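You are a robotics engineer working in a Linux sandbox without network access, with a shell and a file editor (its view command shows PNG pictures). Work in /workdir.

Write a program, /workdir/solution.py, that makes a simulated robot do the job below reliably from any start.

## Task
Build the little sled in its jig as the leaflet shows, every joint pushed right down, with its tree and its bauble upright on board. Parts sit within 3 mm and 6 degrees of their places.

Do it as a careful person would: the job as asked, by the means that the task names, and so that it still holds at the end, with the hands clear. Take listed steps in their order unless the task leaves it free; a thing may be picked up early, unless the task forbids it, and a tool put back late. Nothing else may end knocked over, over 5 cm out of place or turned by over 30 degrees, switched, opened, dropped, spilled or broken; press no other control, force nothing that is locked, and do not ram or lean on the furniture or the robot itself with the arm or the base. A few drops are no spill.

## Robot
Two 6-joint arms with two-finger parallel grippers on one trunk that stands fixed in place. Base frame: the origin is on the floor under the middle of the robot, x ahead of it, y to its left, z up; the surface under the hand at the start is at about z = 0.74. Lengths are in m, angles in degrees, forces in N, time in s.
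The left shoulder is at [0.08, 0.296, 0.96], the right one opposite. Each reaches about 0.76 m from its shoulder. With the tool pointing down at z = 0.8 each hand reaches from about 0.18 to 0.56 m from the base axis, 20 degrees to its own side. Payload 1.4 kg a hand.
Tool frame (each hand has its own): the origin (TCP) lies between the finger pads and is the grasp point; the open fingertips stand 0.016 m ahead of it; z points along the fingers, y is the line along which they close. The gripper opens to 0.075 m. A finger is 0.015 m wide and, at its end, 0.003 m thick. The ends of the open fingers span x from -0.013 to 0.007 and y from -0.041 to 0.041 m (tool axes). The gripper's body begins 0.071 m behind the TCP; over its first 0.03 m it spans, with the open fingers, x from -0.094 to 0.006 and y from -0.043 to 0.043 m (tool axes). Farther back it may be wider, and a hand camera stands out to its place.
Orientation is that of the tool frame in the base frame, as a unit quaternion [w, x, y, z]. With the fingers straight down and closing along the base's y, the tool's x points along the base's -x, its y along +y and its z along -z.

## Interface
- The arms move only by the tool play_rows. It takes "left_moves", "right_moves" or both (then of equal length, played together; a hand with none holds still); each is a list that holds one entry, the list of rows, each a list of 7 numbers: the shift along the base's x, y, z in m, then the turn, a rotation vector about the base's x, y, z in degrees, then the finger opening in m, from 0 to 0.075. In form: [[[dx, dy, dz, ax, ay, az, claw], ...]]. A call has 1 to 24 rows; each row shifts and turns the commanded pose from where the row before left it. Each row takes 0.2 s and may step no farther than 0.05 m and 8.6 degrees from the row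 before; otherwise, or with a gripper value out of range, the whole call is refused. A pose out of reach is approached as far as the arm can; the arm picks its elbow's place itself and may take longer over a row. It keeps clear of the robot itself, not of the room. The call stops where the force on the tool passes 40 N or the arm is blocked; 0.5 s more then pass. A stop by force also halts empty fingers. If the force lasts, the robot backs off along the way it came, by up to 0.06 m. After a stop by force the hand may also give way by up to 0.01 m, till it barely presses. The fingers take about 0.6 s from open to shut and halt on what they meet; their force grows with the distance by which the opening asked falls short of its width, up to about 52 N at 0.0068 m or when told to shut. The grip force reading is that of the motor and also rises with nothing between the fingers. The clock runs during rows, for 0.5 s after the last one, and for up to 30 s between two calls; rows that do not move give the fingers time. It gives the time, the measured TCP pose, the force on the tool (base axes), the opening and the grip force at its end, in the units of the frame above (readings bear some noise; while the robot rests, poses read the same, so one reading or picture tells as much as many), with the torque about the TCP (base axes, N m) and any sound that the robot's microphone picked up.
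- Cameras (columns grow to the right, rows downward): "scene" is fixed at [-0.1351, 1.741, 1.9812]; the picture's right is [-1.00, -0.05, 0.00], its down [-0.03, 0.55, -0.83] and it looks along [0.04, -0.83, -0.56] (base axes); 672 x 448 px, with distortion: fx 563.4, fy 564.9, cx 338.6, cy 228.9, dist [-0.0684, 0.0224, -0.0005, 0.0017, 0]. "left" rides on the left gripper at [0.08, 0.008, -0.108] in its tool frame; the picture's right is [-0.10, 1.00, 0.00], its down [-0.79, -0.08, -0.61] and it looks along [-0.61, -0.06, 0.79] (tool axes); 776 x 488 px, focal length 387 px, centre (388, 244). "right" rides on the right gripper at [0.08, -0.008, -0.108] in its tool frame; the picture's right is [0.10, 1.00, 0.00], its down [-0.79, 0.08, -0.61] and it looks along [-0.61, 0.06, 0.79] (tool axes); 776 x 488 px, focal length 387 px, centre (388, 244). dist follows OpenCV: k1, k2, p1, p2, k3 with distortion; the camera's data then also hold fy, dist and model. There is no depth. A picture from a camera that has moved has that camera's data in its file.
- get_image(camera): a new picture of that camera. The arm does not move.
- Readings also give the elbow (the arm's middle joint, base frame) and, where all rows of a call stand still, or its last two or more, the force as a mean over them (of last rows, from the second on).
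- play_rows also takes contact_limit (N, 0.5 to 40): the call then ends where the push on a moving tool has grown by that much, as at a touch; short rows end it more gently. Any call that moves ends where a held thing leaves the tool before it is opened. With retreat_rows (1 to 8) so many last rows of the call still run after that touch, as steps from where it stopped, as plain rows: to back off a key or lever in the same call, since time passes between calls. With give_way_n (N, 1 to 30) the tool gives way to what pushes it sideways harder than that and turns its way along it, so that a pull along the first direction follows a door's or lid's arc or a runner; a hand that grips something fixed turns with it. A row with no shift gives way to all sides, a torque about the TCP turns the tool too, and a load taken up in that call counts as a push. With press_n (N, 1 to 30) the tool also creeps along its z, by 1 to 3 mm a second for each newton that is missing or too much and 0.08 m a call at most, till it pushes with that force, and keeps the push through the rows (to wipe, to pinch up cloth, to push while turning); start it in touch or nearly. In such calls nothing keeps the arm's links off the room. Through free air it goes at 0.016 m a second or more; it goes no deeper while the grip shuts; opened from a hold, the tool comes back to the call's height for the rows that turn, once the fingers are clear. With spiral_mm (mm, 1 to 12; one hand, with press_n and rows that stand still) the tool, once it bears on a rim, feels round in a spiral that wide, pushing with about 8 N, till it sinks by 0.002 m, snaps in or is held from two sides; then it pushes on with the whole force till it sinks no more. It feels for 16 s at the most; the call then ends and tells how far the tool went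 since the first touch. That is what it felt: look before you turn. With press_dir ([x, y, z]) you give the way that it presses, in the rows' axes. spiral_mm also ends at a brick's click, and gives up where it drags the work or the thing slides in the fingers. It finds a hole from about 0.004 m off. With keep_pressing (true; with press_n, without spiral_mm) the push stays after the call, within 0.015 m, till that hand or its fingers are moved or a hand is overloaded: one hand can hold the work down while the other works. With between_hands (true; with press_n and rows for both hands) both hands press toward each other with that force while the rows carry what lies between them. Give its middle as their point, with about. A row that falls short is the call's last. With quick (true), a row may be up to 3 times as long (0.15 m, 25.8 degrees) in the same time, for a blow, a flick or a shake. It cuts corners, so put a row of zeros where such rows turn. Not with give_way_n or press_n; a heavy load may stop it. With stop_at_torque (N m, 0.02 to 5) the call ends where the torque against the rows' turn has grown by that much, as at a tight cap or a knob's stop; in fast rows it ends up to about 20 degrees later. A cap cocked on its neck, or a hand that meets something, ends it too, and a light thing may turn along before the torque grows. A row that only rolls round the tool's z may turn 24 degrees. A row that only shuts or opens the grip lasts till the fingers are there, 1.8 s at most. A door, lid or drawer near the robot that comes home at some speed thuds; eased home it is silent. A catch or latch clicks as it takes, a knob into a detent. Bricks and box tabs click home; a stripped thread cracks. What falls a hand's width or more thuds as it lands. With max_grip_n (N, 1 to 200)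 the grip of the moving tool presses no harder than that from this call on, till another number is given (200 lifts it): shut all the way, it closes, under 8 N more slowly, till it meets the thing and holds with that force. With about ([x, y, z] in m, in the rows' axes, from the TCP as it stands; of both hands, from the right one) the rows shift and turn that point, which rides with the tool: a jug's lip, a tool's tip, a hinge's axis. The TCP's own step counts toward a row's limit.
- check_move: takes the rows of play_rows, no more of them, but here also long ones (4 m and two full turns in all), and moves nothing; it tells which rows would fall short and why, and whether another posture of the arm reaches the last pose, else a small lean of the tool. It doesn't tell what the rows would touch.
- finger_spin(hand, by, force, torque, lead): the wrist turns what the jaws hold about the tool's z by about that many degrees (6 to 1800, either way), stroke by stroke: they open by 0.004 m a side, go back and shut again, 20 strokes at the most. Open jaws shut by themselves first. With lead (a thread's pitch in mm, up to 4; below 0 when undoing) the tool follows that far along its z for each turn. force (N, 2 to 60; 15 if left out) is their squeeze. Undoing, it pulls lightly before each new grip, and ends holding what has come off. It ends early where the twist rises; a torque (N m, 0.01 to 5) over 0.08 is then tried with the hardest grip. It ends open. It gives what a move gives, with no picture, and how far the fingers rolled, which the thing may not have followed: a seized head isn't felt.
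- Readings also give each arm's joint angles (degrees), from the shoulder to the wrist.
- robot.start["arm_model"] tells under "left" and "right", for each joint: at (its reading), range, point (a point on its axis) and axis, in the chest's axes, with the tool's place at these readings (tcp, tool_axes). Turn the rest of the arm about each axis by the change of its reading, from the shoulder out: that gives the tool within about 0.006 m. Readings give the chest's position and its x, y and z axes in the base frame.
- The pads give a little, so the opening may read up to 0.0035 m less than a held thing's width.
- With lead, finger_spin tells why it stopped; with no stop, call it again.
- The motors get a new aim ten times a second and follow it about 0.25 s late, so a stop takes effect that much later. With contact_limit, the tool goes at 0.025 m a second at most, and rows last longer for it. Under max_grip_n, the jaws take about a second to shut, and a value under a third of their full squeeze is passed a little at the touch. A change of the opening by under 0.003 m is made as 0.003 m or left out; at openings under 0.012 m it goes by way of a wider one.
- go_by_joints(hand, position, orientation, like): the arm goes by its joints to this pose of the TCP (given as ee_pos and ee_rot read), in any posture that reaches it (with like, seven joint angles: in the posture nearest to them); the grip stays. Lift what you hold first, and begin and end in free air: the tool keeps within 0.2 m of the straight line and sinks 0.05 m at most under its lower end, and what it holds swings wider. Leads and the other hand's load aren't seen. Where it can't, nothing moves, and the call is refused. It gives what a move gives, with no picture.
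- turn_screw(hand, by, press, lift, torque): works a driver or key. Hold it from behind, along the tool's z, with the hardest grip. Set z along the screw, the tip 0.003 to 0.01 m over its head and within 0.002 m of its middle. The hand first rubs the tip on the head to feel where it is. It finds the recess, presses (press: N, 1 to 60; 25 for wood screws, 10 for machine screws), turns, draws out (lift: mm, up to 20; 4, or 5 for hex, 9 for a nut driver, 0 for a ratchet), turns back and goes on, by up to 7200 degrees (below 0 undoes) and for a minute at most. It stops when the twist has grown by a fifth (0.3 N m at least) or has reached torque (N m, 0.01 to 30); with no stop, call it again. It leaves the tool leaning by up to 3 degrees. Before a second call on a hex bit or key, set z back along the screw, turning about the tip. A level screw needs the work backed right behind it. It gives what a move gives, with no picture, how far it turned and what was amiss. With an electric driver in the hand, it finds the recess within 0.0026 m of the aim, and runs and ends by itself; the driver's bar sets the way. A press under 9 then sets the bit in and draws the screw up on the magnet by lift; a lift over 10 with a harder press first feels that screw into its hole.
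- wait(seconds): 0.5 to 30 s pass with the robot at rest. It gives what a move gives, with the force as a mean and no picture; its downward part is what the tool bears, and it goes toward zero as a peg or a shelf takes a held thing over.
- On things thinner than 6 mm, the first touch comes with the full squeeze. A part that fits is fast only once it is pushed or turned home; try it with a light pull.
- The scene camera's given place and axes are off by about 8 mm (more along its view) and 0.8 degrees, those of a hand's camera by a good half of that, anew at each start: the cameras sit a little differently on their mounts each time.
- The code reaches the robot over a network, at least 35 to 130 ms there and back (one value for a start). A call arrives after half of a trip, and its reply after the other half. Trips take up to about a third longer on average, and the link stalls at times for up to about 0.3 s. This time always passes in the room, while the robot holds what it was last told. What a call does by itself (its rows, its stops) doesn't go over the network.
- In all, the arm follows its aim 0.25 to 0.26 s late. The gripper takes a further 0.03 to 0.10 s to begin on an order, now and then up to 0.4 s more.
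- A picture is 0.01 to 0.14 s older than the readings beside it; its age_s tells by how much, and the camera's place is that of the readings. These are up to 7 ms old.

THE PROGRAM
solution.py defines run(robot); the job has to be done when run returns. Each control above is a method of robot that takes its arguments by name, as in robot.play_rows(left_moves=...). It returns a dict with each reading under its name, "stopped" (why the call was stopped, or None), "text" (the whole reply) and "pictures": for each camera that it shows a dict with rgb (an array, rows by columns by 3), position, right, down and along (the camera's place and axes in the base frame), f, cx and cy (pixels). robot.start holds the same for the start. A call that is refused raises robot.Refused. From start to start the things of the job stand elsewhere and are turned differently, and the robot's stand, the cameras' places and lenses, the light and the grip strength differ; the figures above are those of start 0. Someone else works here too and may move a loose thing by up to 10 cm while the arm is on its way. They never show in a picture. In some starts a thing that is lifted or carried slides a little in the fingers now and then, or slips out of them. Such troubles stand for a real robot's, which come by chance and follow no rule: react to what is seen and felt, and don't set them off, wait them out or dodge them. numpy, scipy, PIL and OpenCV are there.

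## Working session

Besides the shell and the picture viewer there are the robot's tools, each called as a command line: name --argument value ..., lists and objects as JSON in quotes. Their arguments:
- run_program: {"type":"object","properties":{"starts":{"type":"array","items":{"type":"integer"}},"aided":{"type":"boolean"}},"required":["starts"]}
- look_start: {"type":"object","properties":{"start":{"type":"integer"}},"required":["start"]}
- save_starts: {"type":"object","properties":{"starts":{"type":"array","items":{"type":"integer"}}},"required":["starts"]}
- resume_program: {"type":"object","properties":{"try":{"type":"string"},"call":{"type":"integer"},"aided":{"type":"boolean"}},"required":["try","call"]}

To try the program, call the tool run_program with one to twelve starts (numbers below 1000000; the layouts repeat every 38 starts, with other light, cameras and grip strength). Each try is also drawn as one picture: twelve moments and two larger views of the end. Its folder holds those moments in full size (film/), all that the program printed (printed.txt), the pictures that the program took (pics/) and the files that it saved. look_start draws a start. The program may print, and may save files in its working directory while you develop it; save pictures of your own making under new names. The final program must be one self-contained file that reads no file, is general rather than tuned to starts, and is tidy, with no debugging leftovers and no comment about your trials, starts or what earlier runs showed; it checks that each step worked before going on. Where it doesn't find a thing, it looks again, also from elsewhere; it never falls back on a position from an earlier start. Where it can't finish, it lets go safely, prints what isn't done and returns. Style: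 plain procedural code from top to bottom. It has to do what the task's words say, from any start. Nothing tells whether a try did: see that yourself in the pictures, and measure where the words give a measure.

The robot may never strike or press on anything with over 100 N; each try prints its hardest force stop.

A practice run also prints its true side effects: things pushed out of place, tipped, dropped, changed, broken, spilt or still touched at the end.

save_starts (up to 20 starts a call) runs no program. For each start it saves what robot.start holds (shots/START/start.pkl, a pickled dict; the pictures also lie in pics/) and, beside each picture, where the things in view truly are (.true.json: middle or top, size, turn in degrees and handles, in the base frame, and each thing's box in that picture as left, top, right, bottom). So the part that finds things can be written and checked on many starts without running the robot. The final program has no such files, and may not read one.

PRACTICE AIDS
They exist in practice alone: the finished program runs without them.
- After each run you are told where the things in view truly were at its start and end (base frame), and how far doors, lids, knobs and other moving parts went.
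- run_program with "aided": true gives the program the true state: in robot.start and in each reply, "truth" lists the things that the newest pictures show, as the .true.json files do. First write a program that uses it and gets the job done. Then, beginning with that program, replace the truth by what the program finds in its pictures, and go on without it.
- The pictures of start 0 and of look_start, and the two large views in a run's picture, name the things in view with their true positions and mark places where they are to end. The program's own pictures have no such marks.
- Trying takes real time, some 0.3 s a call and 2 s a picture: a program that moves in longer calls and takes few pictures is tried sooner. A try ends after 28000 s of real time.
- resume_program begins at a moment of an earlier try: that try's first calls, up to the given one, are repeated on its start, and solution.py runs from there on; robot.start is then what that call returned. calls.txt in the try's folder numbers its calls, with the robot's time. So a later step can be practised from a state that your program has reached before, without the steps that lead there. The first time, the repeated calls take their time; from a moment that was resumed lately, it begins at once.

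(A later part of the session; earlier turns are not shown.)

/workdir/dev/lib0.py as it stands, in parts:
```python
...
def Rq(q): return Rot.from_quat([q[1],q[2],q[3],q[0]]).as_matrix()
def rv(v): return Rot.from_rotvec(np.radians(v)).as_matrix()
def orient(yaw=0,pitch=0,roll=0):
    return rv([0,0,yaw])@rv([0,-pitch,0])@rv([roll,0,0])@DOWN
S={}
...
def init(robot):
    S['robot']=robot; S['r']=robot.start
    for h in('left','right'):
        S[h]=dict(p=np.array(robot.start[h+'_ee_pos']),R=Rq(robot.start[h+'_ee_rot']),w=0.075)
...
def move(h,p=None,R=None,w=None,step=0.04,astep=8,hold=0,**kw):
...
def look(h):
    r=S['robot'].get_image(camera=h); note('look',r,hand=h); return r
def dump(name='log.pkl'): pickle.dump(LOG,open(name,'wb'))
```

View /workdir/pics/m1.png

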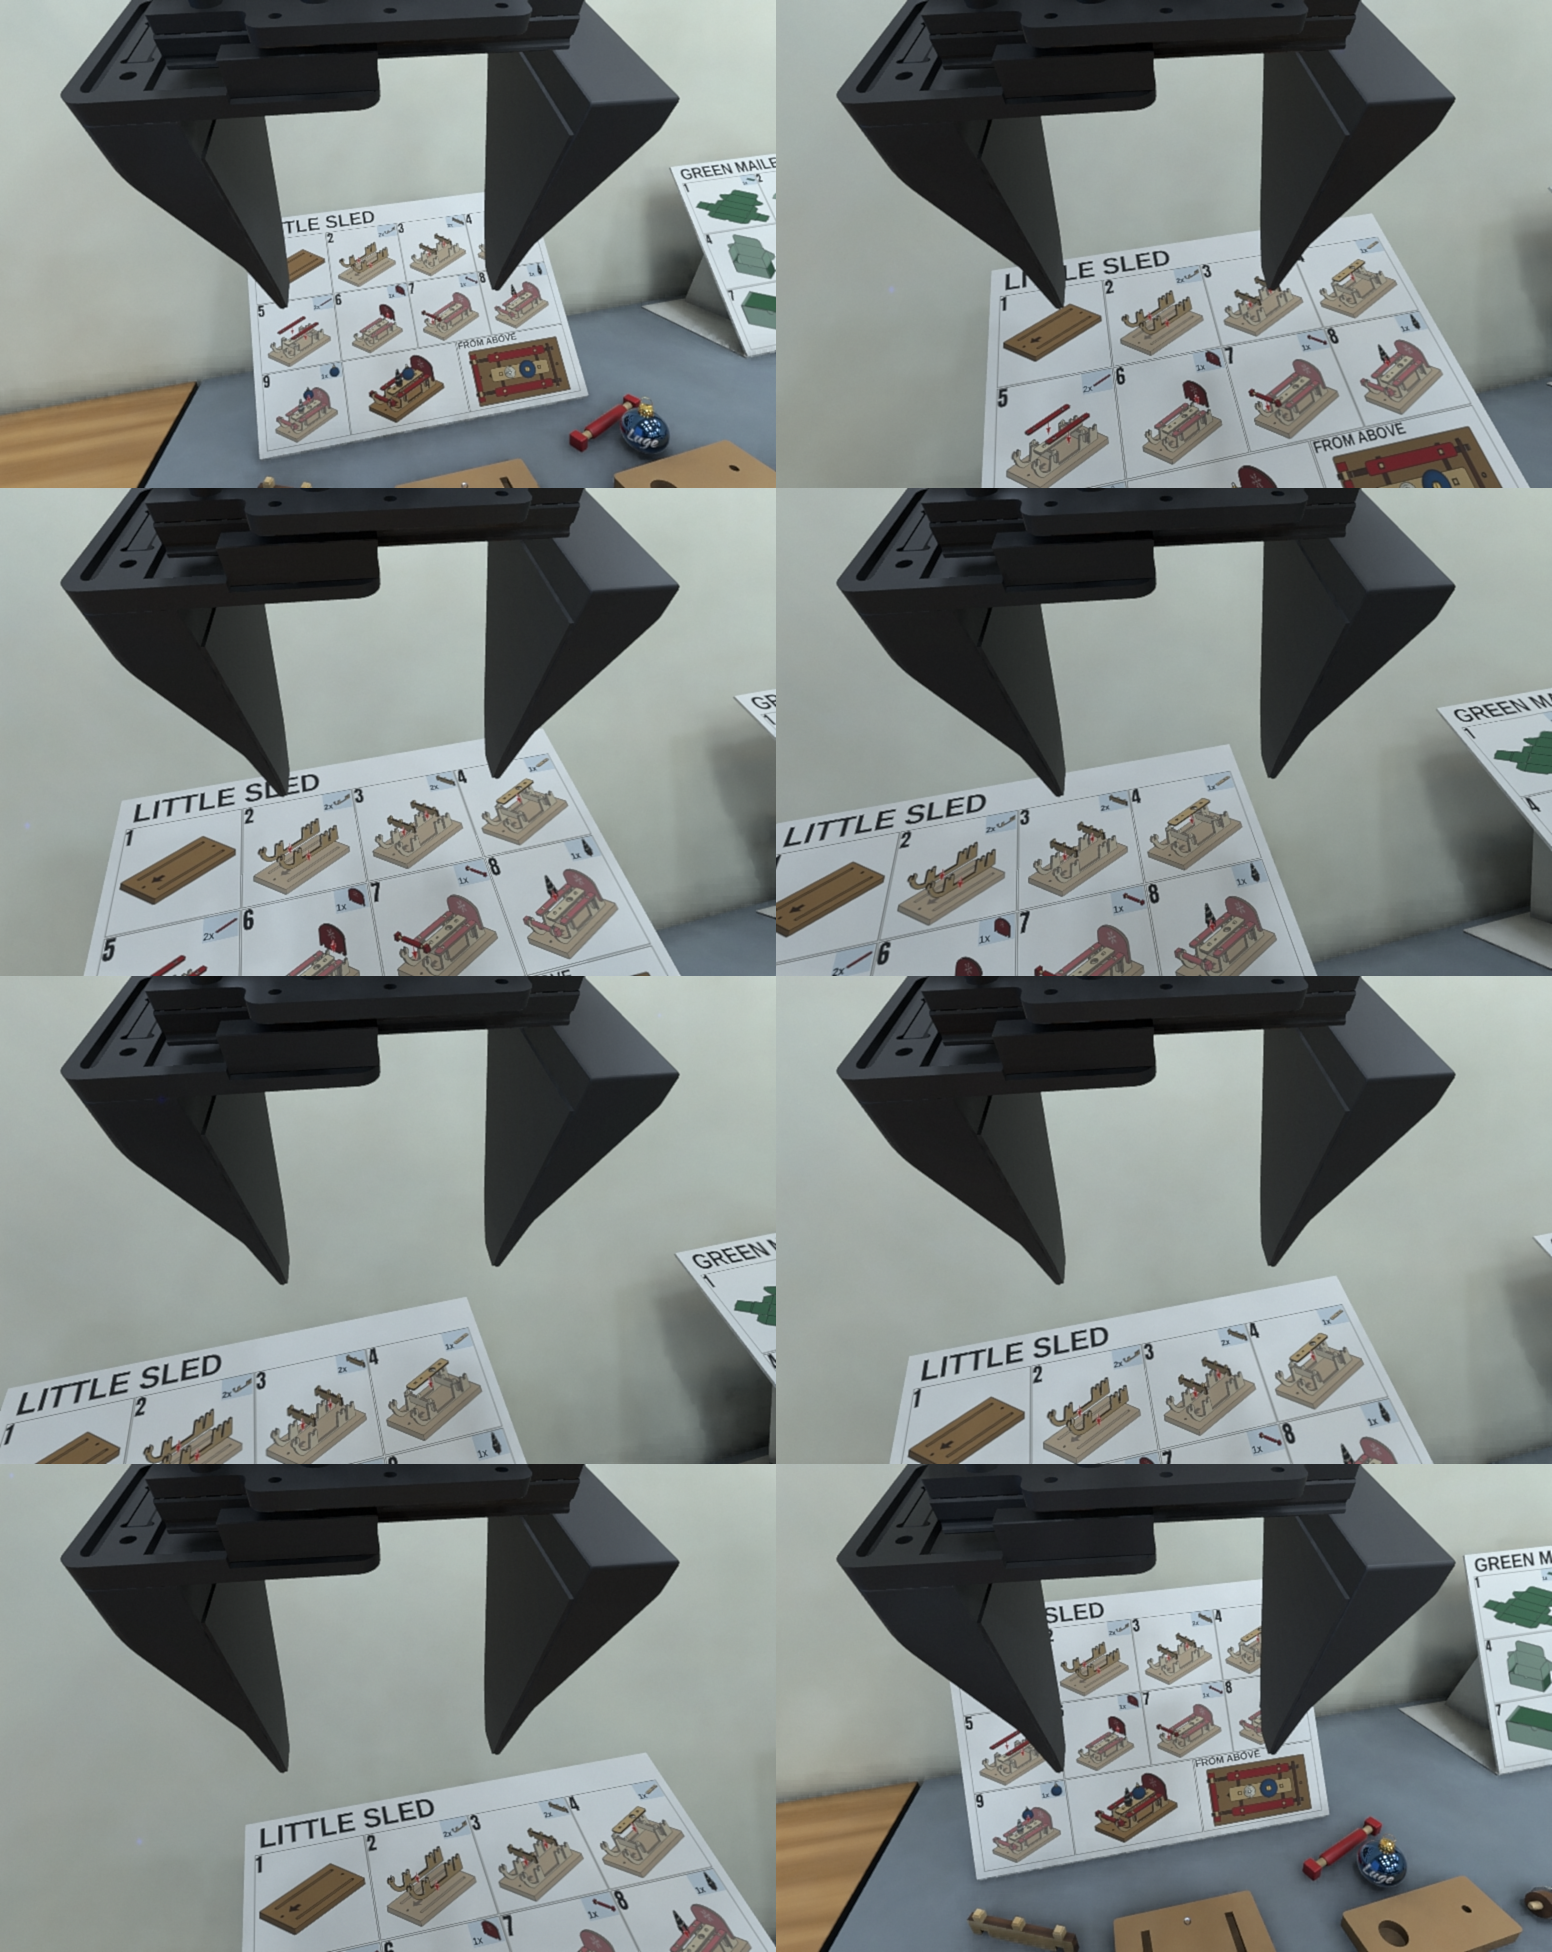

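```bash
cd /workdir; cat > dev/kin.py <<'E'
import numpy as np, pickle
from scipy.spatial.transform import Rotation as Rot
IDX=[0,1,3,4,5,6]
def rodr(ax,a):
    x,y,z=ax; K=np.array([[0,-z,y],[z,0,-x],[-y,x,0]])
    return np.eye(3)+np.sin(a)*K+(1-np.cos(a))*K@K
class Arm:
    def __init__(s,start,h):
        m=start['arm_model'][h]; c=np.array(start['chest position'])
        s.at=np.array(m['at'])[IDX]; s.rng=np.array(m['range'])[IDX]
        s.pt=np.array(m['point'])[IDX]+c; s.ax=np.array(m['axis'])[IDX]; s.ax/=np.linalg.norm(s.ax,axis=1)[:,None]
        s.tcp=np.array(m['tcp'])+c; s.R=np.array(m['tool_axes']).T
        u,_,v=np.linalg.svd(s.R); s.R=u@v
    def fk(s,q,full=False):
        R=np.eye(3); t=np.zeros(3); P=[];A=[]
        for i in range(6):
            P.append(R@s.pt[i]+t); A.append(R@s.ax[i])
            Ri=rodr(s.ax[i],np.radians(q[i]-s.at[i]))
            t=t+R@(s.pt[i]-Ri@s.pt[i]); R=R@Ri
        if full: return R@s.tcp+t,R@s.R,np.array(P),np.array(A)
        return R@s.tcp+t,R@s.R
    def ik(s,p,R,q0=None):
        q=np.array(s.at if q0 is None else q0,float)
        for it in range(60):
            pp,RR,P,A=s.fk(q,True)
            e=np.r_[p-pp,0.2*Rot.from_matrix(R@RR.T).as_rotvec()]
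            if np.linalg.norm(e)<1e-5: break
            J=np.vstack([np.cross(A,pp-P).T,0.2*A.T])
            dq=np.degrees(J.T@np.linalg.solve(J@J.T+1e-5*np.eye(6),e))
            dq*=min(1,25/np.abs(dq).max())
            q=np.clip(q+dq,s.rng[:,0],s.rng[:,1])
        return q,np.linalg.norm(e)
E
python3 - <<'E'
import sys; sys.path.insert(0,'dev')
from kin import *; from lib0 import orient,Rq
st=pickle.load(open('shots/0/start.pkl','rb'))
L=pickle.load(open('runs/004_start0/log.pkl','rb'))
a=Arm(st,'left')
for e in L:
    if e['kind']=='move':
        r=e['r']; q=np.array(r['left_joint angles'])[IDX]; p,R=a.fk(q)
        print(q,np.round((p-r['left_ee_pos'])*1000,1),np.round(np.degrees(Rot.from_matrix(R@Rq(r['left_ee_rot']).T).as_rotvec()),2))
p,R,P,A=a.fk(np.array([0,0,90,0,90,0.]),True); print(p,R,P,A,sep='\n')
for z in (0.77,0.82,0.9,0.95,1.0):
  for pitch in (0,15,30,45):
    out=[]
    for r in np.arange(0.1,0.8,0.01):
        q,e=a.ik(np.array([0.06+r,0.3,z]),orient(0,pitch))
        if e<1e-3: out.append(r)
    print(z,pitch,round(min(out),2),round(max(out),2))
E
```

```text
[ 17.4   3.7  90.9  46.9 100.8  13.8] [-0.  -0.4 -0.1] [-0.06  0.01 -0.08]
[ 13.3  24.2  85.5  16.2 101.    7.9] [-0.2  0.3  0.2] [ 0.02 -0.09  0.11]
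[ 22.3  31.6  77.4  13.1 109.2  11.2] [ 0.2  0.3 -0. ] [0.02 0.03 0.  ]
[ 32.6  44.8  54.9  24.5 117.8  17.4] [ 0.2 -0.4  0.1] [-0.06 -0.08 -0.04]
[ 32.6  56.8  16.2  51.5 117.7  17.3] [-0.2 -0.3 -0.9] [0.13 0.1  0.09]
[ 22.5  33.1  59.9  29.4 109.5  11.8] [-0.1 -0.3 -0.3] [-0.01  0.08 -0.04]
[10.5 24.7 72.7 23.3 99.3  5.4] [0.1 0.4 0.5] [0.02 0.   0.09]
[19.5 49.2 19.6 87.5 97.9 17.5] [ 0.1 -0.6 -0.1] [-0.1   0.05 -0.12]
[ 22.   18.8  77.6  42.4 104.9  16.5] [0.1 0.2 0.3] [ 0.01 -0.03  0.14]
[0.56529473 0.29988589 1.24000503]
[[-1.23546280e-05  3.37284471e-05  9.99999999e-01]
 [-7.44266531e-05  9.99999997e-01 -3.37293665e-05]
 [-9.99999997e-01 -7.44270698e-05 -1.23521177e-05]]
[[0.06       0.2999     0.9191    ]
 [0.07999019 0.29985278 0.96      ]
 [0.08004672 0.29983318 1.22398761]
 [0.32500836 0.29985236 1.28400571]
 [0.39902906 0.29986614 1.32351339]
 [0.43430838 0.29990537 1.28404608]]
[[ 0.00000000e+00  0.00000000e+00 -1.00000000e+00]
 [-4.06474262e-06  1.00000000e+00  0.00000000e+00]
 [-4.06474262e-06  1.00000000e+00 -1.14878565e-18]
 [-4.06474262e-06  1.00000000e+00  9.00587435e-19]
 [ 2.36020272e-05  9.59361421e-11  1.00000000e+00]
 [-9.99999999e-01  3.39244146e-05  1.30021024e-05]]
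0.77 0 0.1 0.49
0.77 15 0.11 0.55
0.77 30 0.18 0.61
0.77 45 0.25 0.67
0.82 0 0.1 0.48
0.82 15 0.1 0.54
0.82 30 0.1 0.61
0.82 45 0.22 0.67
0.9 0 0.1 0.45
0.9 15 0.1 0.52
0.9 30 0.1 0.59
0.9 45 0.11 0.65
0.95 0 0.1 0.41
0.95 15 0.1 0.5
0.95 30 0.1 0.57
0.95 45 0.1 0.63
1.0 0 0.1 0.35
1.0 15 0.1 0.46
1.0 30 0.1 0.54
1.0 45 0.1 0.61
```

```bash
cd /workdir; cat dev/kin.py dev/lib0.py > solution.py; cat >> solution.py <<'E'
CAMP=np.array([0.08,0.008,-0.108])
def run(robot):
    init(robot)
    move('right',[0.27,-0.35,0.97])
    def view(cam,yaw,pitch):
        R=orient(yaw,pitch); move('left',np.array(cam)-R@CAMP,R); look('left')
    n=np.array([-0.81,0,0.59]); up=np.array([0.59,0,0.81]); c=np.array([0.678,0.201,0.873]); Z=rv([0,0,-4])
    move('left',[0.4,0.3,1.0],orient(0,30))
    for u,ys in ((-0.105,(0.14,0.02,-0.11)),(-0.01,(-0.12,0,0.12)),(0.08,(0.1,0,-0.1))):
        for y in ys:
            view(c+Z@(up*u+np.array([0,y,0])+n*0.19),-4,36)
    dump()
E
```

```text
(no output)
```

run_program --starts '[11]'

```text
start 11: the program ran to its end; ended at 17 s after 20 calls; force stops 0; side effects: none; picture: runs/005_start11/film.png
truly, at the start (base frame, m): sled runner middle [0.398, 0.359, 0.778], turned -90.0 degrees; sled runner middle [0.398, 0.314, 0.778], turned -90.0 degrees; cross bearer middle [0.252, 0.269, 0.756], turned -176.0 degrees; cross bearer middle [0.393, 0.441, 0.76], turned -90.0 degrees; backrest middle [0.473, 0.441, 0.784], turned -90.0 degrees; narrow slat middle [0.292, 0.014, 0.756], turned -90.0 degrees; narrow slat middle [0.293, -0.106, 0.756], turned -90.0 degrees; wide slat middle [0.293, -0.046, 0.756], turned -90.0 degrees; tow bar middle [0.238, 0.117, 0.748], turned 160.0 degrees; small bauble middle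 [0.511, 0.065, 0.772], turned -128.0 degrees; mini yarn tree middle [0.512, -0.115, 0.777], turned -104.0 degrees; slat rest middle [0.293, -0.046, 0.746], turned -90.0 degrees; slotted rack middle [0.408, 0.399, 0.745], turned -90.0 degrees; ornament rack middle [0.438, 0.005, 0.748], turned -111.0 degrees; green mailer left inner wall middle [0.325, -0.276, 0.741], turned to -0.0 degrees (shut 90.0, open 0.0); leaflet middle [0.678, 0.201, 0.873], turned -94.0 degrees
truly, at the end (base frame, m): sled runner middle [0.398, 0.359, 0.778], turned -90.0 degrees; sled runner middle [0.398, 0.314, 0.778], turned -90.0 degrees; cross bearer middle [0.252, 0.269, 0.756], turned -176.0 degrees; cross bearer middle [0.393, 0.441, 0.76], turned -90.0 degrees; backrest middle [0.473, 0.441, 0.784], turned -90.0 degrees; narrow slat middle [0.292, 0.014, 0.756], turned -90.0 degrees; narrow slat middle [0.293, -0.106, 0.756], turned -90.0 degrees; wide slat middle [0.293, -0.046, 0.756], turned -90.0 degrees; tow bar middle [0.238, 0.117, 0.748], turned 160.0 degrees; small bauble middle [0.511, 0.065, 0.772], turned -128.0 degrees; mini yarn tree middle [0.512, -0.115, 0.777], turned -104.0 degrees; leaflet middle [0.678, 0.201, 0.873], turned -94.0 degrees; green mailer left front ear middle [0.255, -0.363, 0.741], turned to -0.0 degrees (shut 90.0, open 0.0); green mailer left outer wall middle [0.325, -0.345, 0.741], turned to -0.0 degrees (shut 90.0, open 0.0); green mailer left wall top middle [0.325, -0.31, 0.741], turned to -0.0 degrees (shut 90.0, open 0.0); green mailer left inner wall middle [0.325, -0.276, 0.741], turned to -0.0 degrees (shut 90.0, open 0.0)
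truly, parts that move: green mailer left inner wall turns from 90 (shut) to 0 (open) degrees: -0 at the start, -0 to -0 on the way, -0 at the end; green mailer left outer wall turns from 90 (shut) to 0 (open) degrees: -0 at the start, -0 to -0 on the way, -0 at the end; green mailer left wall top turns from 90 (shut) to 0 (open) degrees: -0 at the start, -0 to -0 on the way, -0 at the end; green mailer left back ear turns from 90 (shut) to 0 (open) degrees: 0 at the start, 0 to 0 on the way, 0 at the end; green mailer left front ear turns from 90 (shut) to 0 (open) degrees: -0 at the start, -0 to -0 on the way, -0 at the end
right cmd [ 0.27 -0.35  0.97] err [-0.2 -0.2 -0.4] [-0.57 -0.12 -0.12] F [-1.8, 0.5, -0.8] w 0.0749 0.1 t 2.4 None
left cmd [0.4 0.3 1. ] err [0.2 0.5 0.7] [ 0.03  0.45 -0.11] F [3.1, 0.6, 0.6] w 0.0749 0.0 t 3.8 None
left cmd [0.5998 0.3388 0.8597] err [ 0.6 -2.8  2.1] [ 0.11 -0.15 -0.06] F [-5.3, -1.0, -0.6] w 0.0749 0.0 t 5.8 None
left cmd [0.5914 0.2191 0.8597] err [ 1.8 -0.9  0. ] [-0.18 -0.03 -0.28] F [-1.6, 1.0, -0.3] w 0.0749 0.1 t 7.3 None
left cmd [0.5823 0.0894 0.8597] err [-0.8 -0.3  2.9] [-0.22 -0.14 -0.17] F [-3.1, 1.8, -1.2] w 0.0749 0.1 t 8.7 None
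left cmd [0.6376 0.0755 0.9366] err [-15.8   2.5 -22.7] [ 0.13  0.36 -0.06] F [-1.3, 1.6, -1.7] w 0.0749 0.1 t 10.1 None
left cmd [0.6459 0.1952 0.9366] err [-12.1   4.5 -16.3] [-0.08 -0.4   0.12] F [5.6, -1.3, 0.1] w 0.0749 0.1 t 11.4 None
left cmd [0.6543 0.3149 0.9366] err [-13.7   5.7 -14.5] [ 0.11 -0.26  0.3 ] F [-7.4, -1.7, -1.7] w 0.0749 0.0 t 13.0 None
left cmd [0.7059 0.2913 1.0095] err [-50.   19.3 -69.6] [-0.07  0.95 -0.13] F [-1.9, -0.1, 0.3] w 0.0749 0.1 t 14.1 None
left cmd [0.6989 0.1915 1.0095] err [-48.   17.7 -61.2] [-0.19 -0.25 -0.27] F [-3.2, 1.1, 0.2] w 0.0749 0.1 t 15.4 None
left cmd [0.6919 0.0918 1.0095] err [-45.6  84.5 -62.5] [-0.37 -0.39 -0.09] F [-1.1, 0.2, 0.2] w 0.0749 0.1 t 16.4 None
```

```bash
cd /workdir; python3 - <<'E'
import cv2,numpy as np,glob
fs=sorted(glob.glob('runs/005_start11/pics/*_left.png'))[1:]
ims=[cv2.rotate(cv2.imread(f),cv2.ROTATE_180)[230:] for f in fs]
cv2.imwrite('pics/m1.png',np.vstack([np.hstack([ims[i],ims[j]]) for i,j in ((0,2),(5,3),(6,8))]))
E
```

```text
(no output)
```

View /workdir/pics/m1.png

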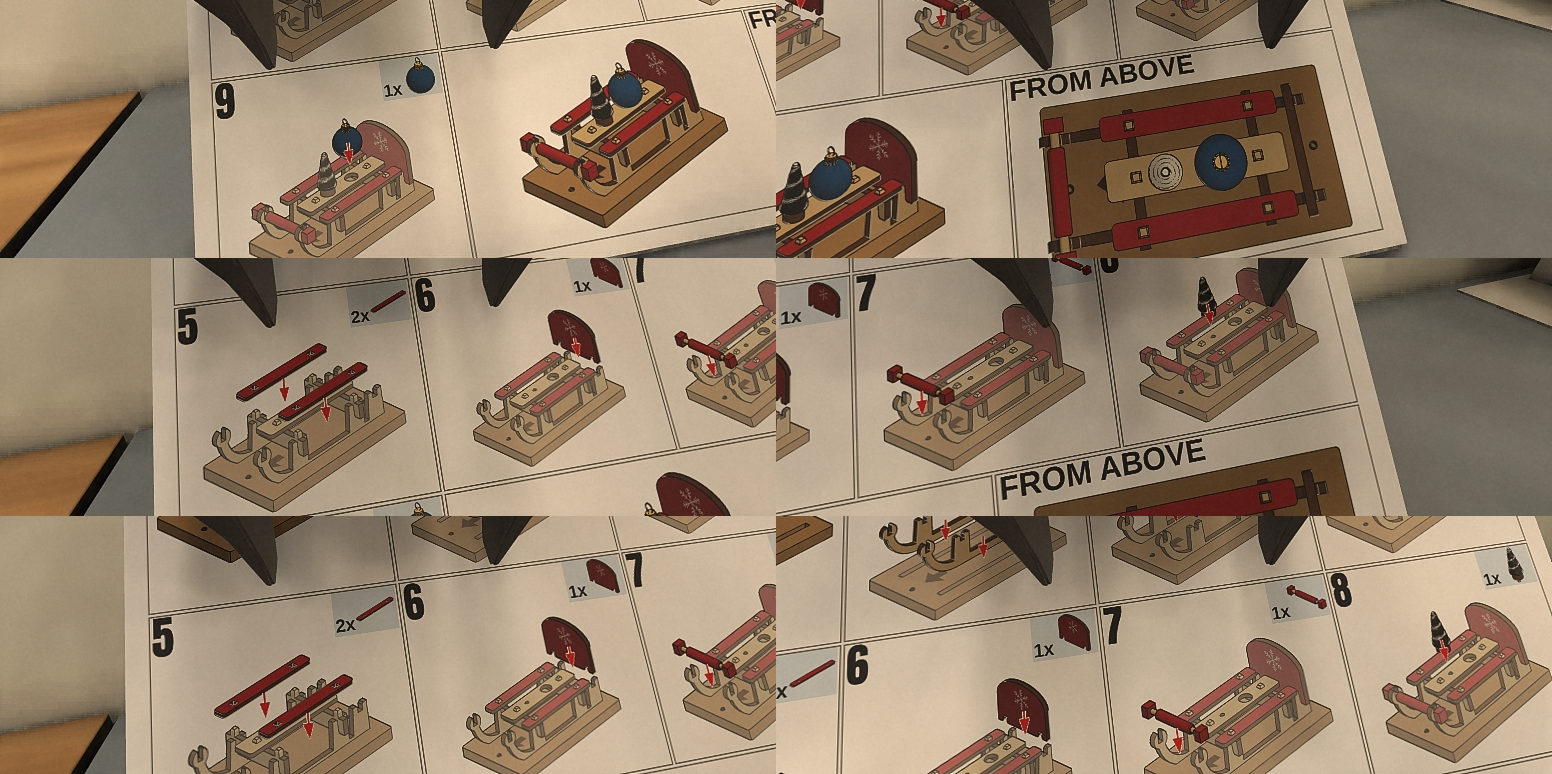

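```bash
cd /workdir; cat >> dev/lib0.py <<'E'
CAMS={'left':np.array([0.08,0.008,-0.108]),'right':np.array([0.08,-0.008,-0.108])}
def viewpose(h,target,az,el,dist,off=19):
    # line of sight el degrees below the horizon, heading az
    d=np.array([np.cos(np.radians(el))*np.cos(np.radians(az)),np.cos(np.radians(el))*np.sin(np.radians(az)),-np.sin(np.radians(el))])
    cam=np.array(target)-d*dist
    R=orient(az,90-el+off-37.6)
    return cam-R@CAMS[h],R
E
cat > dev/plan1.py <<'E'
V=[('right',(0.398,0.314,0.775),90,30,0.22),('right',(0.33,0.314,0.78),90,30,0.16),('right',(0.46,0.314,0.78),80,30,0.16),('right',(0.33,0.314,0.78),60,45,0.16),
('right',(0.38,0.18,0.75),45,80,0.25),('right',(0.38,0.18,0.75),90,60,0.22),('right',(0.238,0.117,0.748),70,50,0.15),('right',(0.252,0.269,0.756),90,30,0.14),
('right',(0.293,-0.046,0.756),0,88,0.22),('right',(0.293,-0.046,0.756),90,60,0.17),('right',(0.512,-0.115,0.777),20,35,0.17),('right',(0.511,0.065,0.772),45,35,0.17),('right',(0.438,0.005,0.75),30,75,0.18),
('left',(0.473,0.441,0.784),0,40,0.17),('left',(0.393,0.441,0.76),0,35,0.15),('left',(0.393,0.441,0.76),0,80,0.17),('left',(0.40,0.37,0.76),0,85,0.26),('left',(0.32,0.335,0.79),0,80,0.15),('left',(0.47,0.335,0.79),0,70,0.15),('left',(0.33,0.335,0.79),10,45,0.15),('left',(0.252,0.269,0.756),-70,50,0.15),('left',(0.38,0.18,0.75),-30,60,0.2)]
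E
python3 - <<'E'
import sys; sys.path.insert(0,'dev')
from kin import *; from lib0 import *; from plan1 import V
st=pickle.load(open('shots/11/start.pkl','rb'))
for v in V:
    a=Arm(st,v[0]); p,R=viewpose(*v); q,e=a.ik(p,R); print(v,np.round(p,3),np.round(q),round(e,4))
E
```

```text
('right', (0.398, 0.314, 0.775), 90, 30, 0.22) [0.39  0.255 0.857] [ 55.  84.   2.  58.  68. -27.] 0.016
('right', (0.33, 0.314, 0.78), 90, 30, 0.16) [0.322 0.307 0.832] [ 64.  85.   6.  51.  73. -20.] 0.0208
('right', (0.46, 0.314, 0.78), 80, 30, 0.16) [0.451 0.308 0.832] [ 55.  75.  28.  38.  74. -19.] 0.0768
('right', (0.33, 0.314, 0.78), 60, 45, 0.16) [0.326 0.324 0.832] [67. 73. 27. 53. 93.  6.] 0.0851
('right', (0.38, 0.18, 0.75), 45, 80, 0.25) [0.388 0.199 0.877] [55. 70. 27. 76. 88. 11.] 0.1127
('right', (0.38, 0.18, 0.75), 90, 60, 0.22) [0.372 0.17  0.85 ] [ 57.  82.   2.  86.  84. -33.] 0.043
('right', (0.238, 0.117, 0.748), 70, 50, 0.15) [0.236 0.136 0.792] [68. 44. 89. 26. 89. -2.] 0.0
('right', (0.252, 0.269, 0.756), 90, 30, 0.14) [0.244 0.279 0.798] [ 70.  60.  62.  18.  77. -15.] 0.0
('right', (0.293, -0.046, 0.756), 0, 88, 0.22) [ 0.331 -0.038  0.85 ] [36. 49. 69. 75. 80. 35.] 0.0
('right', (0.293, -0.046, 0.756), 90, 60, 0.17) [ 0.285 -0.031  0.813] [ 51.  26. 111.  34.  83. -38.] 0.0
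('right', (0.512, -0.115, 0.777), 20, 35, 0.17) [ 0.499 -0.111  0.835] [ 24.  31. 104.   8.  92.   3.] 0.0
('right', (0.511, 0.065, 0.772), 45, 35, 0.17) [0.498 0.063 0.83 ] [39. 50. 72. 22. 86. -5.] 0.0
('right', (0.438, 0.005, 0.75), 30, 75, 0.18) [0.457 0.025 0.811] [38. 70. 36. 75. 89.  8.] 0.0346
('left', (0.473, 0.441, 0.784), 0, 40, 0.17) [0.467 0.433 0.843] [-20.  24. 110.  16.  80. -18.] 0.0
('left', (0.393, 0.441, 0.76), 0, 35, 0.15) [0.399 0.433 0.807] [-26.  16. 135.  -5.  75. -21.] 0.0
('left', (0.393, 0.441, 0.76), 0, 80, 0.17) [0.426 0.433 0.809] [-17.  52.  71.  65.  93. -17.] 0.0
('left', (0.4, 0.37, 0.76), 0, 85, 0.26) [0.43  0.362 0.895] [-8. 50. 57. 87. 92. -8.] 0.0
('left', (0.32, 0.335, 0.79), 0, 80, 0.15) [0.357 0.327 0.819] [ -4.  33. 103.  53.  91.  -4.] 0.0
('left', (0.47, 0.335, 0.79), 0, 70, 0.15) [0.501 0.327 0.825] [-3. 54. 61. 63. 90. -3.] 0.0
('left', (0.33, 0.335, 0.79), 10, 45, 0.15) [0.345 0.329 0.835] [ -5.  -0. 142.  12.  92.   4.] 0.0
('left', (0.252, 0.269, 0.756), -70, 50, 0.15) [0.25 0.25 0.8 ] [ 10.  -5. 155.  20.  72. -59.] 0.0
('left', (0.38, 0.18, 0.75), -30, 60, 0.2) [0.376 0.173 0.833] [ 22.  22. 112.  35.  88.  -8.] 0.0
```

```bash
cd /workdir; cat > dev/plan1.py <<'E'
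V=[('right',(0.36,0.314,0.775),70,25,0.27),('right',(0.31,0.314,0.78),70,25,0.17),('right',(0.238,0.117,0.748),70,50,0.16),('right',(0.252,0.269,0.756),90,30,0.15),
('right',(0.293,-0.046,0.756),0,88,0.22),('right',(0.293,-0.046,0.756),90,60,0.17),('right',(0.512,-0.115,0.777),20,25,0.16),('right',(0.511,0.065,0.772),45,25,0.16),('right',(0.438,0.005,0.75),30,60,0.18),('right',(0.293,-0.046,0.756),30,50,0.17),
('left',(0.473,0.441,0.784),0,40,0.17),('left',(0.393,0.441,0.76),0,35,0.17),('left',(0.393,0.441,0.76),0,80,0.19),('left',(0.40,0.37,0.76),0,85,0.26),('left',(0.32,0.335,0.79),0,80,0.16),('left',(0.47,0.335,0.79),0,70,0.16),('left',(0.33,0.335,0.79),10,45,0.16),
('left',(0.398,0.314,0.775),90,45,0.2),('left',(0.32,0.314,0.78),90,40,0.16),('left',(0.47,0.314,0.78),90,40,0.16),('left',(0.34,0.359,0.78),-90,40,0.17),('left',(0.38,0.18,0.75),-30,60,0.2),('left',(0.36,0.19,0.75),0,85,0.24),('left',(0.38,0.19,0.75),-90,65,0.22),('left',(0.238,0.117,0.748),-100,75,0.16)]
E
python3 - <<'E'
import sys; sys.path.insert(0,'dev')
from kin import *; from lib0 import *; from plan1 import V
st=pickle.load(open('shots/11/start.pkl','rb'))
for v in V:
    a=Arm(st,v[0]); p,R=viewpose(*v); q,e=a.ik(p,R); print(v,np.round(p,3),np.round(q),round(e,4))
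E
```

```text
('right', (0.36, 0.314, 0.775), 70, 25, 0.27) [0.314 0.212 0.873] [62. 41. 83.  9. 84. -5.] 0.0
('right', (0.31, 0.314, 0.78), 70, 25, 0.17) [0.295 0.297 0.835] [68. 61. 54. 18. 89. -1.] 0.0
('right', (0.238, 0.117, 0.748), 70, 50, 0.16) [0.234 0.13  0.799] [68. 42. 90. 27. 89. -2.] 0.0
('right', (0.252, 0.269, 0.756), 90, 30, 0.15) [0.244 0.271 0.803] [ 70.  58.  66.  16.  77. -16.] 0.0
('right', (0.293, -0.046, 0.756), 0, 88, 0.22) [ 0.331 -0.038  0.85 ] [36. 49. 69. 75. 80. 35.] 0.0
('right', (0.293, -0.046, 0.756), 90, 60, 0.17) [ 0.285 -0.031  0.813] [ 51.  26. 111.  34.  83. -38.] 0.0
('right', (0.512, -0.115, 0.777), 20, 25, 0.16) [ 0.498 -0.111  0.828] [ 24.  28. 117. -12.  93.   3.] 0.0
('right', (0.511, 0.065, 0.772), 45, 25, 0.16) [0.497 0.062 0.823] [39. 45. 89. -0. 85. -4.] 0.0
('right', (0.438, 0.005, 0.75), 30, 60, 0.18) [0.442 0.017 0.816] [39. 58. 55. 56. 92.  9.] 0.0
('right', (0.293, -0.046, 0.756), 30, 50, 0.17) [ 0.293 -0.037  0.815] [ 50.  19. 122.  18.  97.  18.] 0.0
('left', (0.473, 0.441, 0.784), 0, 40, 0.17) [0.467 0.433 0.843] [-20.  24. 110.  16.  80. -18.] 0.0
('left', (0.393, 0.441, 0.76), 0, 35, 0.17) [0.382 0.433 0.818] [-27.  12. 137.  -2.  74. -22.] 0.0
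('left', (0.393, 0.441, 0.76), 0, 80, 0.19) [0.423 0.433 0.828] [-17.  49.  71.  68.  93. -17.] 0.0
('left', (0.4, 0.37, 0.76), 0, 85, 0.26) [0.43  0.362 0.895] [-8. 50. 57. 87. 92. -8.] 0.0
('left', (0.32, 0.335, 0.79), 0, 80, 0.16) [0.355 0.327 0.829] [ -4.  31. 102.  55.  91.  -4.] 0.0
('left', (0.47, 0.335, 0.79), 0, 70, 0.16) [0.498 0.327 0.834] [-3. 52. 62. 64. 90. -3.] 0.0
('left', (0.33, 0.335, 0.79), 10, 45, 0.16) [0.338 0.328 0.842] [ -5.  -3. 142.  14.  92.   4.] 0.0
('left', (0.398, 0.314, 0.775), 90, 45, 0.2) [0.406 0.292 0.855] [  7.  23. 105.  55. 116.  98.] 0.0
('left', (0.32, 0.314, 0.78), 90, 40, 0.16) [0.328 0.316 0.832] [  7.  11. 128.  45. 121.  98.] 0.0
('left', (0.47, 0.314, 0.78), 90, 40, 0.16) [0.478 0.316 0.832] [  4.  40.  86.  57. 121.  95.] 0.0
('left', (0.34, 0.359, 0.78), -90, 40, 0.17) [0.332 0.365 0.839] [ -23.   18.  119.   57.   61. -116.] 0.0
('left', (0.38, 0.18, 0.75), -30, 60, 0.2) [0.376 0.173 0.833] [ 22.  22. 112.  35.  88.  -8.] 0.0
('left', (0.36, 0.19, 0.75), 0, 85, 0.24) [0.391 0.182 0.865] [16. 44. 74. 75. 86. 15.] 0.0
('left', (0.38, 0.19, 0.75), -90, 65, 0.22) [0.372 0.191 0.851] [ 23.  20. 110.  47.  84. -67.] 0.0
('left', (0.238, 0.117, 0.748), -100, 75, 0.16) [0.225 0.087 0.79 ] [ 60.  24. 123.  35.  92. -40.] 0.0
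```

```bash
cd /workdir; cat dev/kin.py dev/lib0.py dev/plan1.py > solution.py; cat >> solution.py <<'E'
def run(robot):
    init(robot)
    move('left',[0.25,0.5,0.97])
    last='right'
    for v in V:
        h=v[0]
        if h!=last:
            move('right',[0.27,-0.35,0.95],orient(0,10)); last=h
        p,R=viewpose(*v)
        c=S[h]['p']
        move(h,[c[0],c[1],max(c[2],0.88)])
        move(h,[p[0],p[1],max(p[2],0.88)],R)
        move(h,p,R,hold=1); look(h)
    move('left',[0.3,0.3,0.95],orient(0,10))
    dump()
E
```

```text
(no output)
```

run_program --starts '[11]' --aided true

```text
start 11: the program ran to its end; ended at 111 s after 103 calls; force stops 0; side effects: none; picture: runs/006_start11/film.png
truly, at the start (base frame, m): sled runner middle [0.398, 0.359, 0.778], turned -90.0 degrees; sled runner middle [0.398, 0.314, 0.778], turned -90.0 degrees; cross bearer middle [0.252, 0.269, 0.756], turned -176.0 degrees; cross bearer middle [0.393, 0.441, 0.76], turned -90.0 degrees; backrest middle [0.473, 0.441, 0.784], turned -90.0 degrees; narrow slat middle [0.292, 0.014, 0.756], turned -90.0 degrees; narrow slat middle [0.293, -0.106, 0.756], turned -90.0 degrees; wide slat middle [0.293, -0.046, 0.756], turned -90.0 degrees; tow bar middle [0.238, 0.117, 0.748], turned 160.0 degrees; small bauble middle [0.511, 0.065, 0.772], turned -128.0 degrees; mini yarn tree middle [0.512, -0.115, 0.777], turned -104.0 degrees; slat rest middle [0.293, -0.046, 0.746], turned -90.0 degrees; slotted rack middle [0.408, 0.399, 0.745], turned -90.0 degrees; ornament rack middle [0.438, 0.005, 0.748], turned -111.0 degrees; green mailer left inner wall middle [0.325, -0.276, 0.741], turned to -0.0 degrees (shut 90.0, open 0.0); leaflet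 middle [0.678, 0.201, 0.873], turned -94.0 degrees
truly, at the end (base frame, m): sled runner middle [0.398, 0.359, 0.778], turned -90.0 degrees; sled runner middle [0.398, 0.314, 0.778], turned -90.0 degrees; cross bearer middle [0.252, 0.269, 0.756], turned -176.0 degrees; cross bearer middle [0.393, 0.441, 0.76], turned -90.0 degrees; backrest middle [0.473, 0.441, 0.784], turned -90.0 degrees; narrow slat middle [0.292, 0.014, 0.756], turned -90.0 degrees; narrow slat middle [0.293, -0.106, 0.756], turned -90.0 degrees; wide slat middle [0.293, -0.046, 0.756], turned -90.0 degrees; tow bar middle [0.238, 0.117, 0.748], turned 160.0 degrees; small bauble middle [0.511, 0.065, 0.772], turned -128.0 degrees; mini yarn tree middle [0.512, -0.115, 0.777], turned -104.0 degrees; green mailer left front ear middle [0.255, -0.363, 0.741], turned to -0.0 degrees (shut 90.0, open 0.0); green mailer left outer wall middle [0.325, -0.345, 0.741], turned to -0.0 degrees (shut 90.0, open 0.0); green mailer left wall top middle [0.325, -0.31, 0.741], turned to -0.0 degrees (shut 90.0, open 0.0); green mailer left inner wall middle [0.325, -0.276, 0.741], turned to -0.0 degrees (shut 90.0, open 0.0); green mailer left back ear middle [0.395, -0.363, 0.741], turned to 0.0 degrees (shut 90.0, open 0.0)
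truly, parts that move: green mailer left inner wall turns from 90 (shut) to 0 (open) degrees: -0 at the start, -0 to -0 on the way, -0 at the end; green mailer left lid wing turns from 90 (shut) to 0 (open) degrees: 0 at the start, 0 to 0 on the way, 0 at the end; green mailer left outer wall turns from 90 (shut) to 0 (open) degrees: -0 at the start, -0 to -0 on the way, -0 at the end; green mailer left back ear turns from 90 (shut) to 0 (open) degrees: 0 at the start, 0 to 0 on the way, 0 at the end; green mailer back wall turns from 90 (shut) to 0 (open) degrees: -0 at the start, -0 to -0 on the way, -0 at the end; green mailer left front ear turns from 90 (shut) to 0 (open) degrees: -0 at the start, -0 to -0 on the way, -0 at the end; green mailer left wall top turns from 90 (shut) to 0 (open) degrees: -0 at the start, -0 to -0 on the way, -0 at the end
.1  -0.06] F [-0.5, 0.7, -1.7] w 0.0749 0.0 t 77.2 None
left cmd [0.328 0.316 0.88 ] err [ 0.3  1.2 -1.3] [0.01 0.19 0.22] F [2.6, -0.7, -0.4] w 0.0749 0.1 t 78.6 None
left cmd [0.328  0.316  0.8323] err [0.4 0.  1. ] [-0.07 -0.2   0.11] F [0.7, -0.2, 0.1] w 0.0749 0.1 t 79.8 None
left cmd [0.328 0.316 0.88 ] err [-0.8 -0.5 -1.8] [ 0.01  0.43 -0.05] F [-0.6, 0.0, -0.3] w 0.0749 0.1 t 80.9 None
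left cmd [0.478 0.316 0.88 ] err [-1.7 -0.7 -0.8] [-0.22 -0.2   0.11] F [-4.6, 1.0, -1.3] w 0.0749 0.1 t 82.3 None
left cmd [0.478  0.316  0.8323] err [-1.2 -0.1  1.7] [-0.22 -0.2   0.11] F [-2.8, 0.5, 0.8] w 0.0749 0.0 t 83.5 None
left cmd [0.478 0.316 0.88 ] err [-2.6 -0.5 -2. ] [-0.04  0.33  0.01] F [-0.5, 0.2, -1.5] w 0.0749 0.0 t 84.6 None
left cmd [0.332  0.3647 0.88  ] err [ 0.3 -2.6 -0.5] [-0.01  0.03 -0.18] F [2.2, -0.2, -0.4] w 0.0749 0.0 t 89.8 None
left cmd [0.332  0.3647 0.8388] err [ 1.3 -1.  -0.1] [-0.01 -0.12 -0.13] F [-0.6, -0.9, -0.1] w 0.0749 0.0 t 91.0 None
left cmd [0.332  0.3647 0.88  ] err [ 0.9 -1.5 -3.5] [-0.21  0.39 -0.11] F [0.2, 0.5, 0.1] w 0.0749 0.0 t 92.1 None
left cmd [0.3758 0.1732 0.88  ] err [ 0.3 -1.7 -0.2] [-0.13 -0.46 -0.3 ] F [-3.5, 1.6, -0.9] w 0.0749 0.0 t 94.3 None
left cmd [0.3758 0.1732 0.8331] err [ 0.8 -0.7  1.8] [-0.17 -0.08 -0.07] F [-1.4, 0.5, 1.3] w 0.0749 0.1 t 95.5 None
left cmd [0.3758 0.1732 0.88  ] err [ 0.8 -1.2 -2.9] [-0.04  0.36 -0.19] F [0.0, -0.2, -1.4] w 0.0749 0.0 t 96.5 None
left cmd [0.3914 0.182  0.88  ] err [ 0.8 -0.2 -0.1] [ 0.17 -0.27 -0.48] F [-2.6, 0.0, 0.6] w 0.0749 0.0 t 98.1 None
left cmd [0.3914 0.182  0.8653] err [ 1.6 -0.2  1.1] [ 0.06 -0.39 -0.47] F [0.1, 0.4, 0.8] w 0.0749 0.2 t 99.1 None
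left cmd [0.3914 0.182  0.88  ] err [-0.9  1.1 -5.3] [ 0.4   0.41 -0.51] F [-3.1, 0.4, -0.5] w 0.0749 0.0 t 100.0 None
left cmd [0.372  0.1914 0.88  ] err [ 0.9  1.  -1.1] [ 0.08  0.15 -0.17] F [3.3, 0.2, -0.7] w 0.0749 0.0 t 103.0 None
left cmd [0.372  0.1914 0.851 ] err [0.8 0.3 1.2] [-0.09 -0.17 -0.15] F [-1.0, 0.2, 1.0] w 0.0749 0.0 t 104.0 None
left cmd [0.372  0.1914 0.88  ] err [ 0.1  1.7 -1.5] [ 0.08  0.32 -0.02] F [-0.1, 0.5, -1.2] w 0.0749 0.0 t 104.9 None
left cmd [0.2246 0.0872 0.88  ] err [2.  2.6 0.2] [-0.26  0.1  -0.23] F [-0.9, 2.5, -0.9] w 0.0749 0.1 t 106.5 None
left cmd [0.2246 0.0872 0.7897] err [ 2.1  0.3 39.4] [-0.42  0.11 -0.23] F [0.1, -0.3, 0.8] w 0.0749 0.1 t 107.5 None
left cmd [0.3  0.3  0.95] err [ 0.6  1.3 38.3] [ 0.14 -0.21 -0.33] F [0.6, 0.2, -1.0] w 0.0749 0.1 t 110.8 None
```

```bash
cd /workdir; python3 - <<'E'
import pickle,cv2,numpy as np,glob
L=pickle.load(open('runs/006_start11/log.pkl','rb'))
print(L[-3]['r']['text'])
ims=[cv2.rotate(e['r']['pictures'][e['hand']]['rgb'][...,::-1],cv2.ROTATE_180) for e in L if e['kind']=='look']
for i,im in enumerate(ims): cv2.putText(im,str(i),(10,480),0,1,(0,255,255),2)
ims=[im[130:] for im in ims]
cv2.imwrite('pics/m1.png',np.vstack([np.hstack(ims[i:i+2]) for i in (0,2,4,6,8)]))
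cv2.imwrite('pics/m2.png',np.vstack([np.hstack(ims[i:i+2]) for i in (10,12,14,16)]))
cv2.imwrite('pics/m3.png',np.vstack([np.hstack(ims[i:i+2]) for i in (18,20,22)]))
E
```

```text
time_s: 107.5
left_ee_pos: [0.2267, 0.0875, 0.8291]
left_ee_rot: [-0.018, 0.767, 0.641, 0.021]
left_contact_force: [0.1, -0.3, 0.8]
left_torque: [-0.02, 0.05, -0.04]
left_width: 0.0749
left_finger_force: 0.1
left_joint angles: [59.3, 18.5, 0.0, 120.0, 43.8, 92.1, -40.9]
left_elbow: [0.1131, 0.211, 1.2101]
left hand out of reach, approached as far as the arm can: row 2 (row 2: the arm would meet the robot's body; short by 0.009 m and 0.0 degrees)
right_ee_pos: [0.2698, -0.3483, 0.9506]
right_ee_rot: [0.086, -0.002, 0.996, -0.001]
right_contact_force: [0.2, 0.2, -0.6]
right_torque: [-0.01, 0.01, -0.01]
right_width: 0.0749
right_finger_force: 0.0
right_joint angles: [-12.0, -11.8, 0.0, 120.9, 61.2, 88.0, -12.0]
right_elbow: [0.0271, -0.293, 1.2179]
left joints allow a turn about the tool's z of: [0.0, -170.0]
chest position: [-0.0001, -0.0002, 0.9601]
chest axes: [[1.0, 0.0, 0.0], [0.0, 1.0, 0.0], [0.0, 0.0, 1.0]]
```

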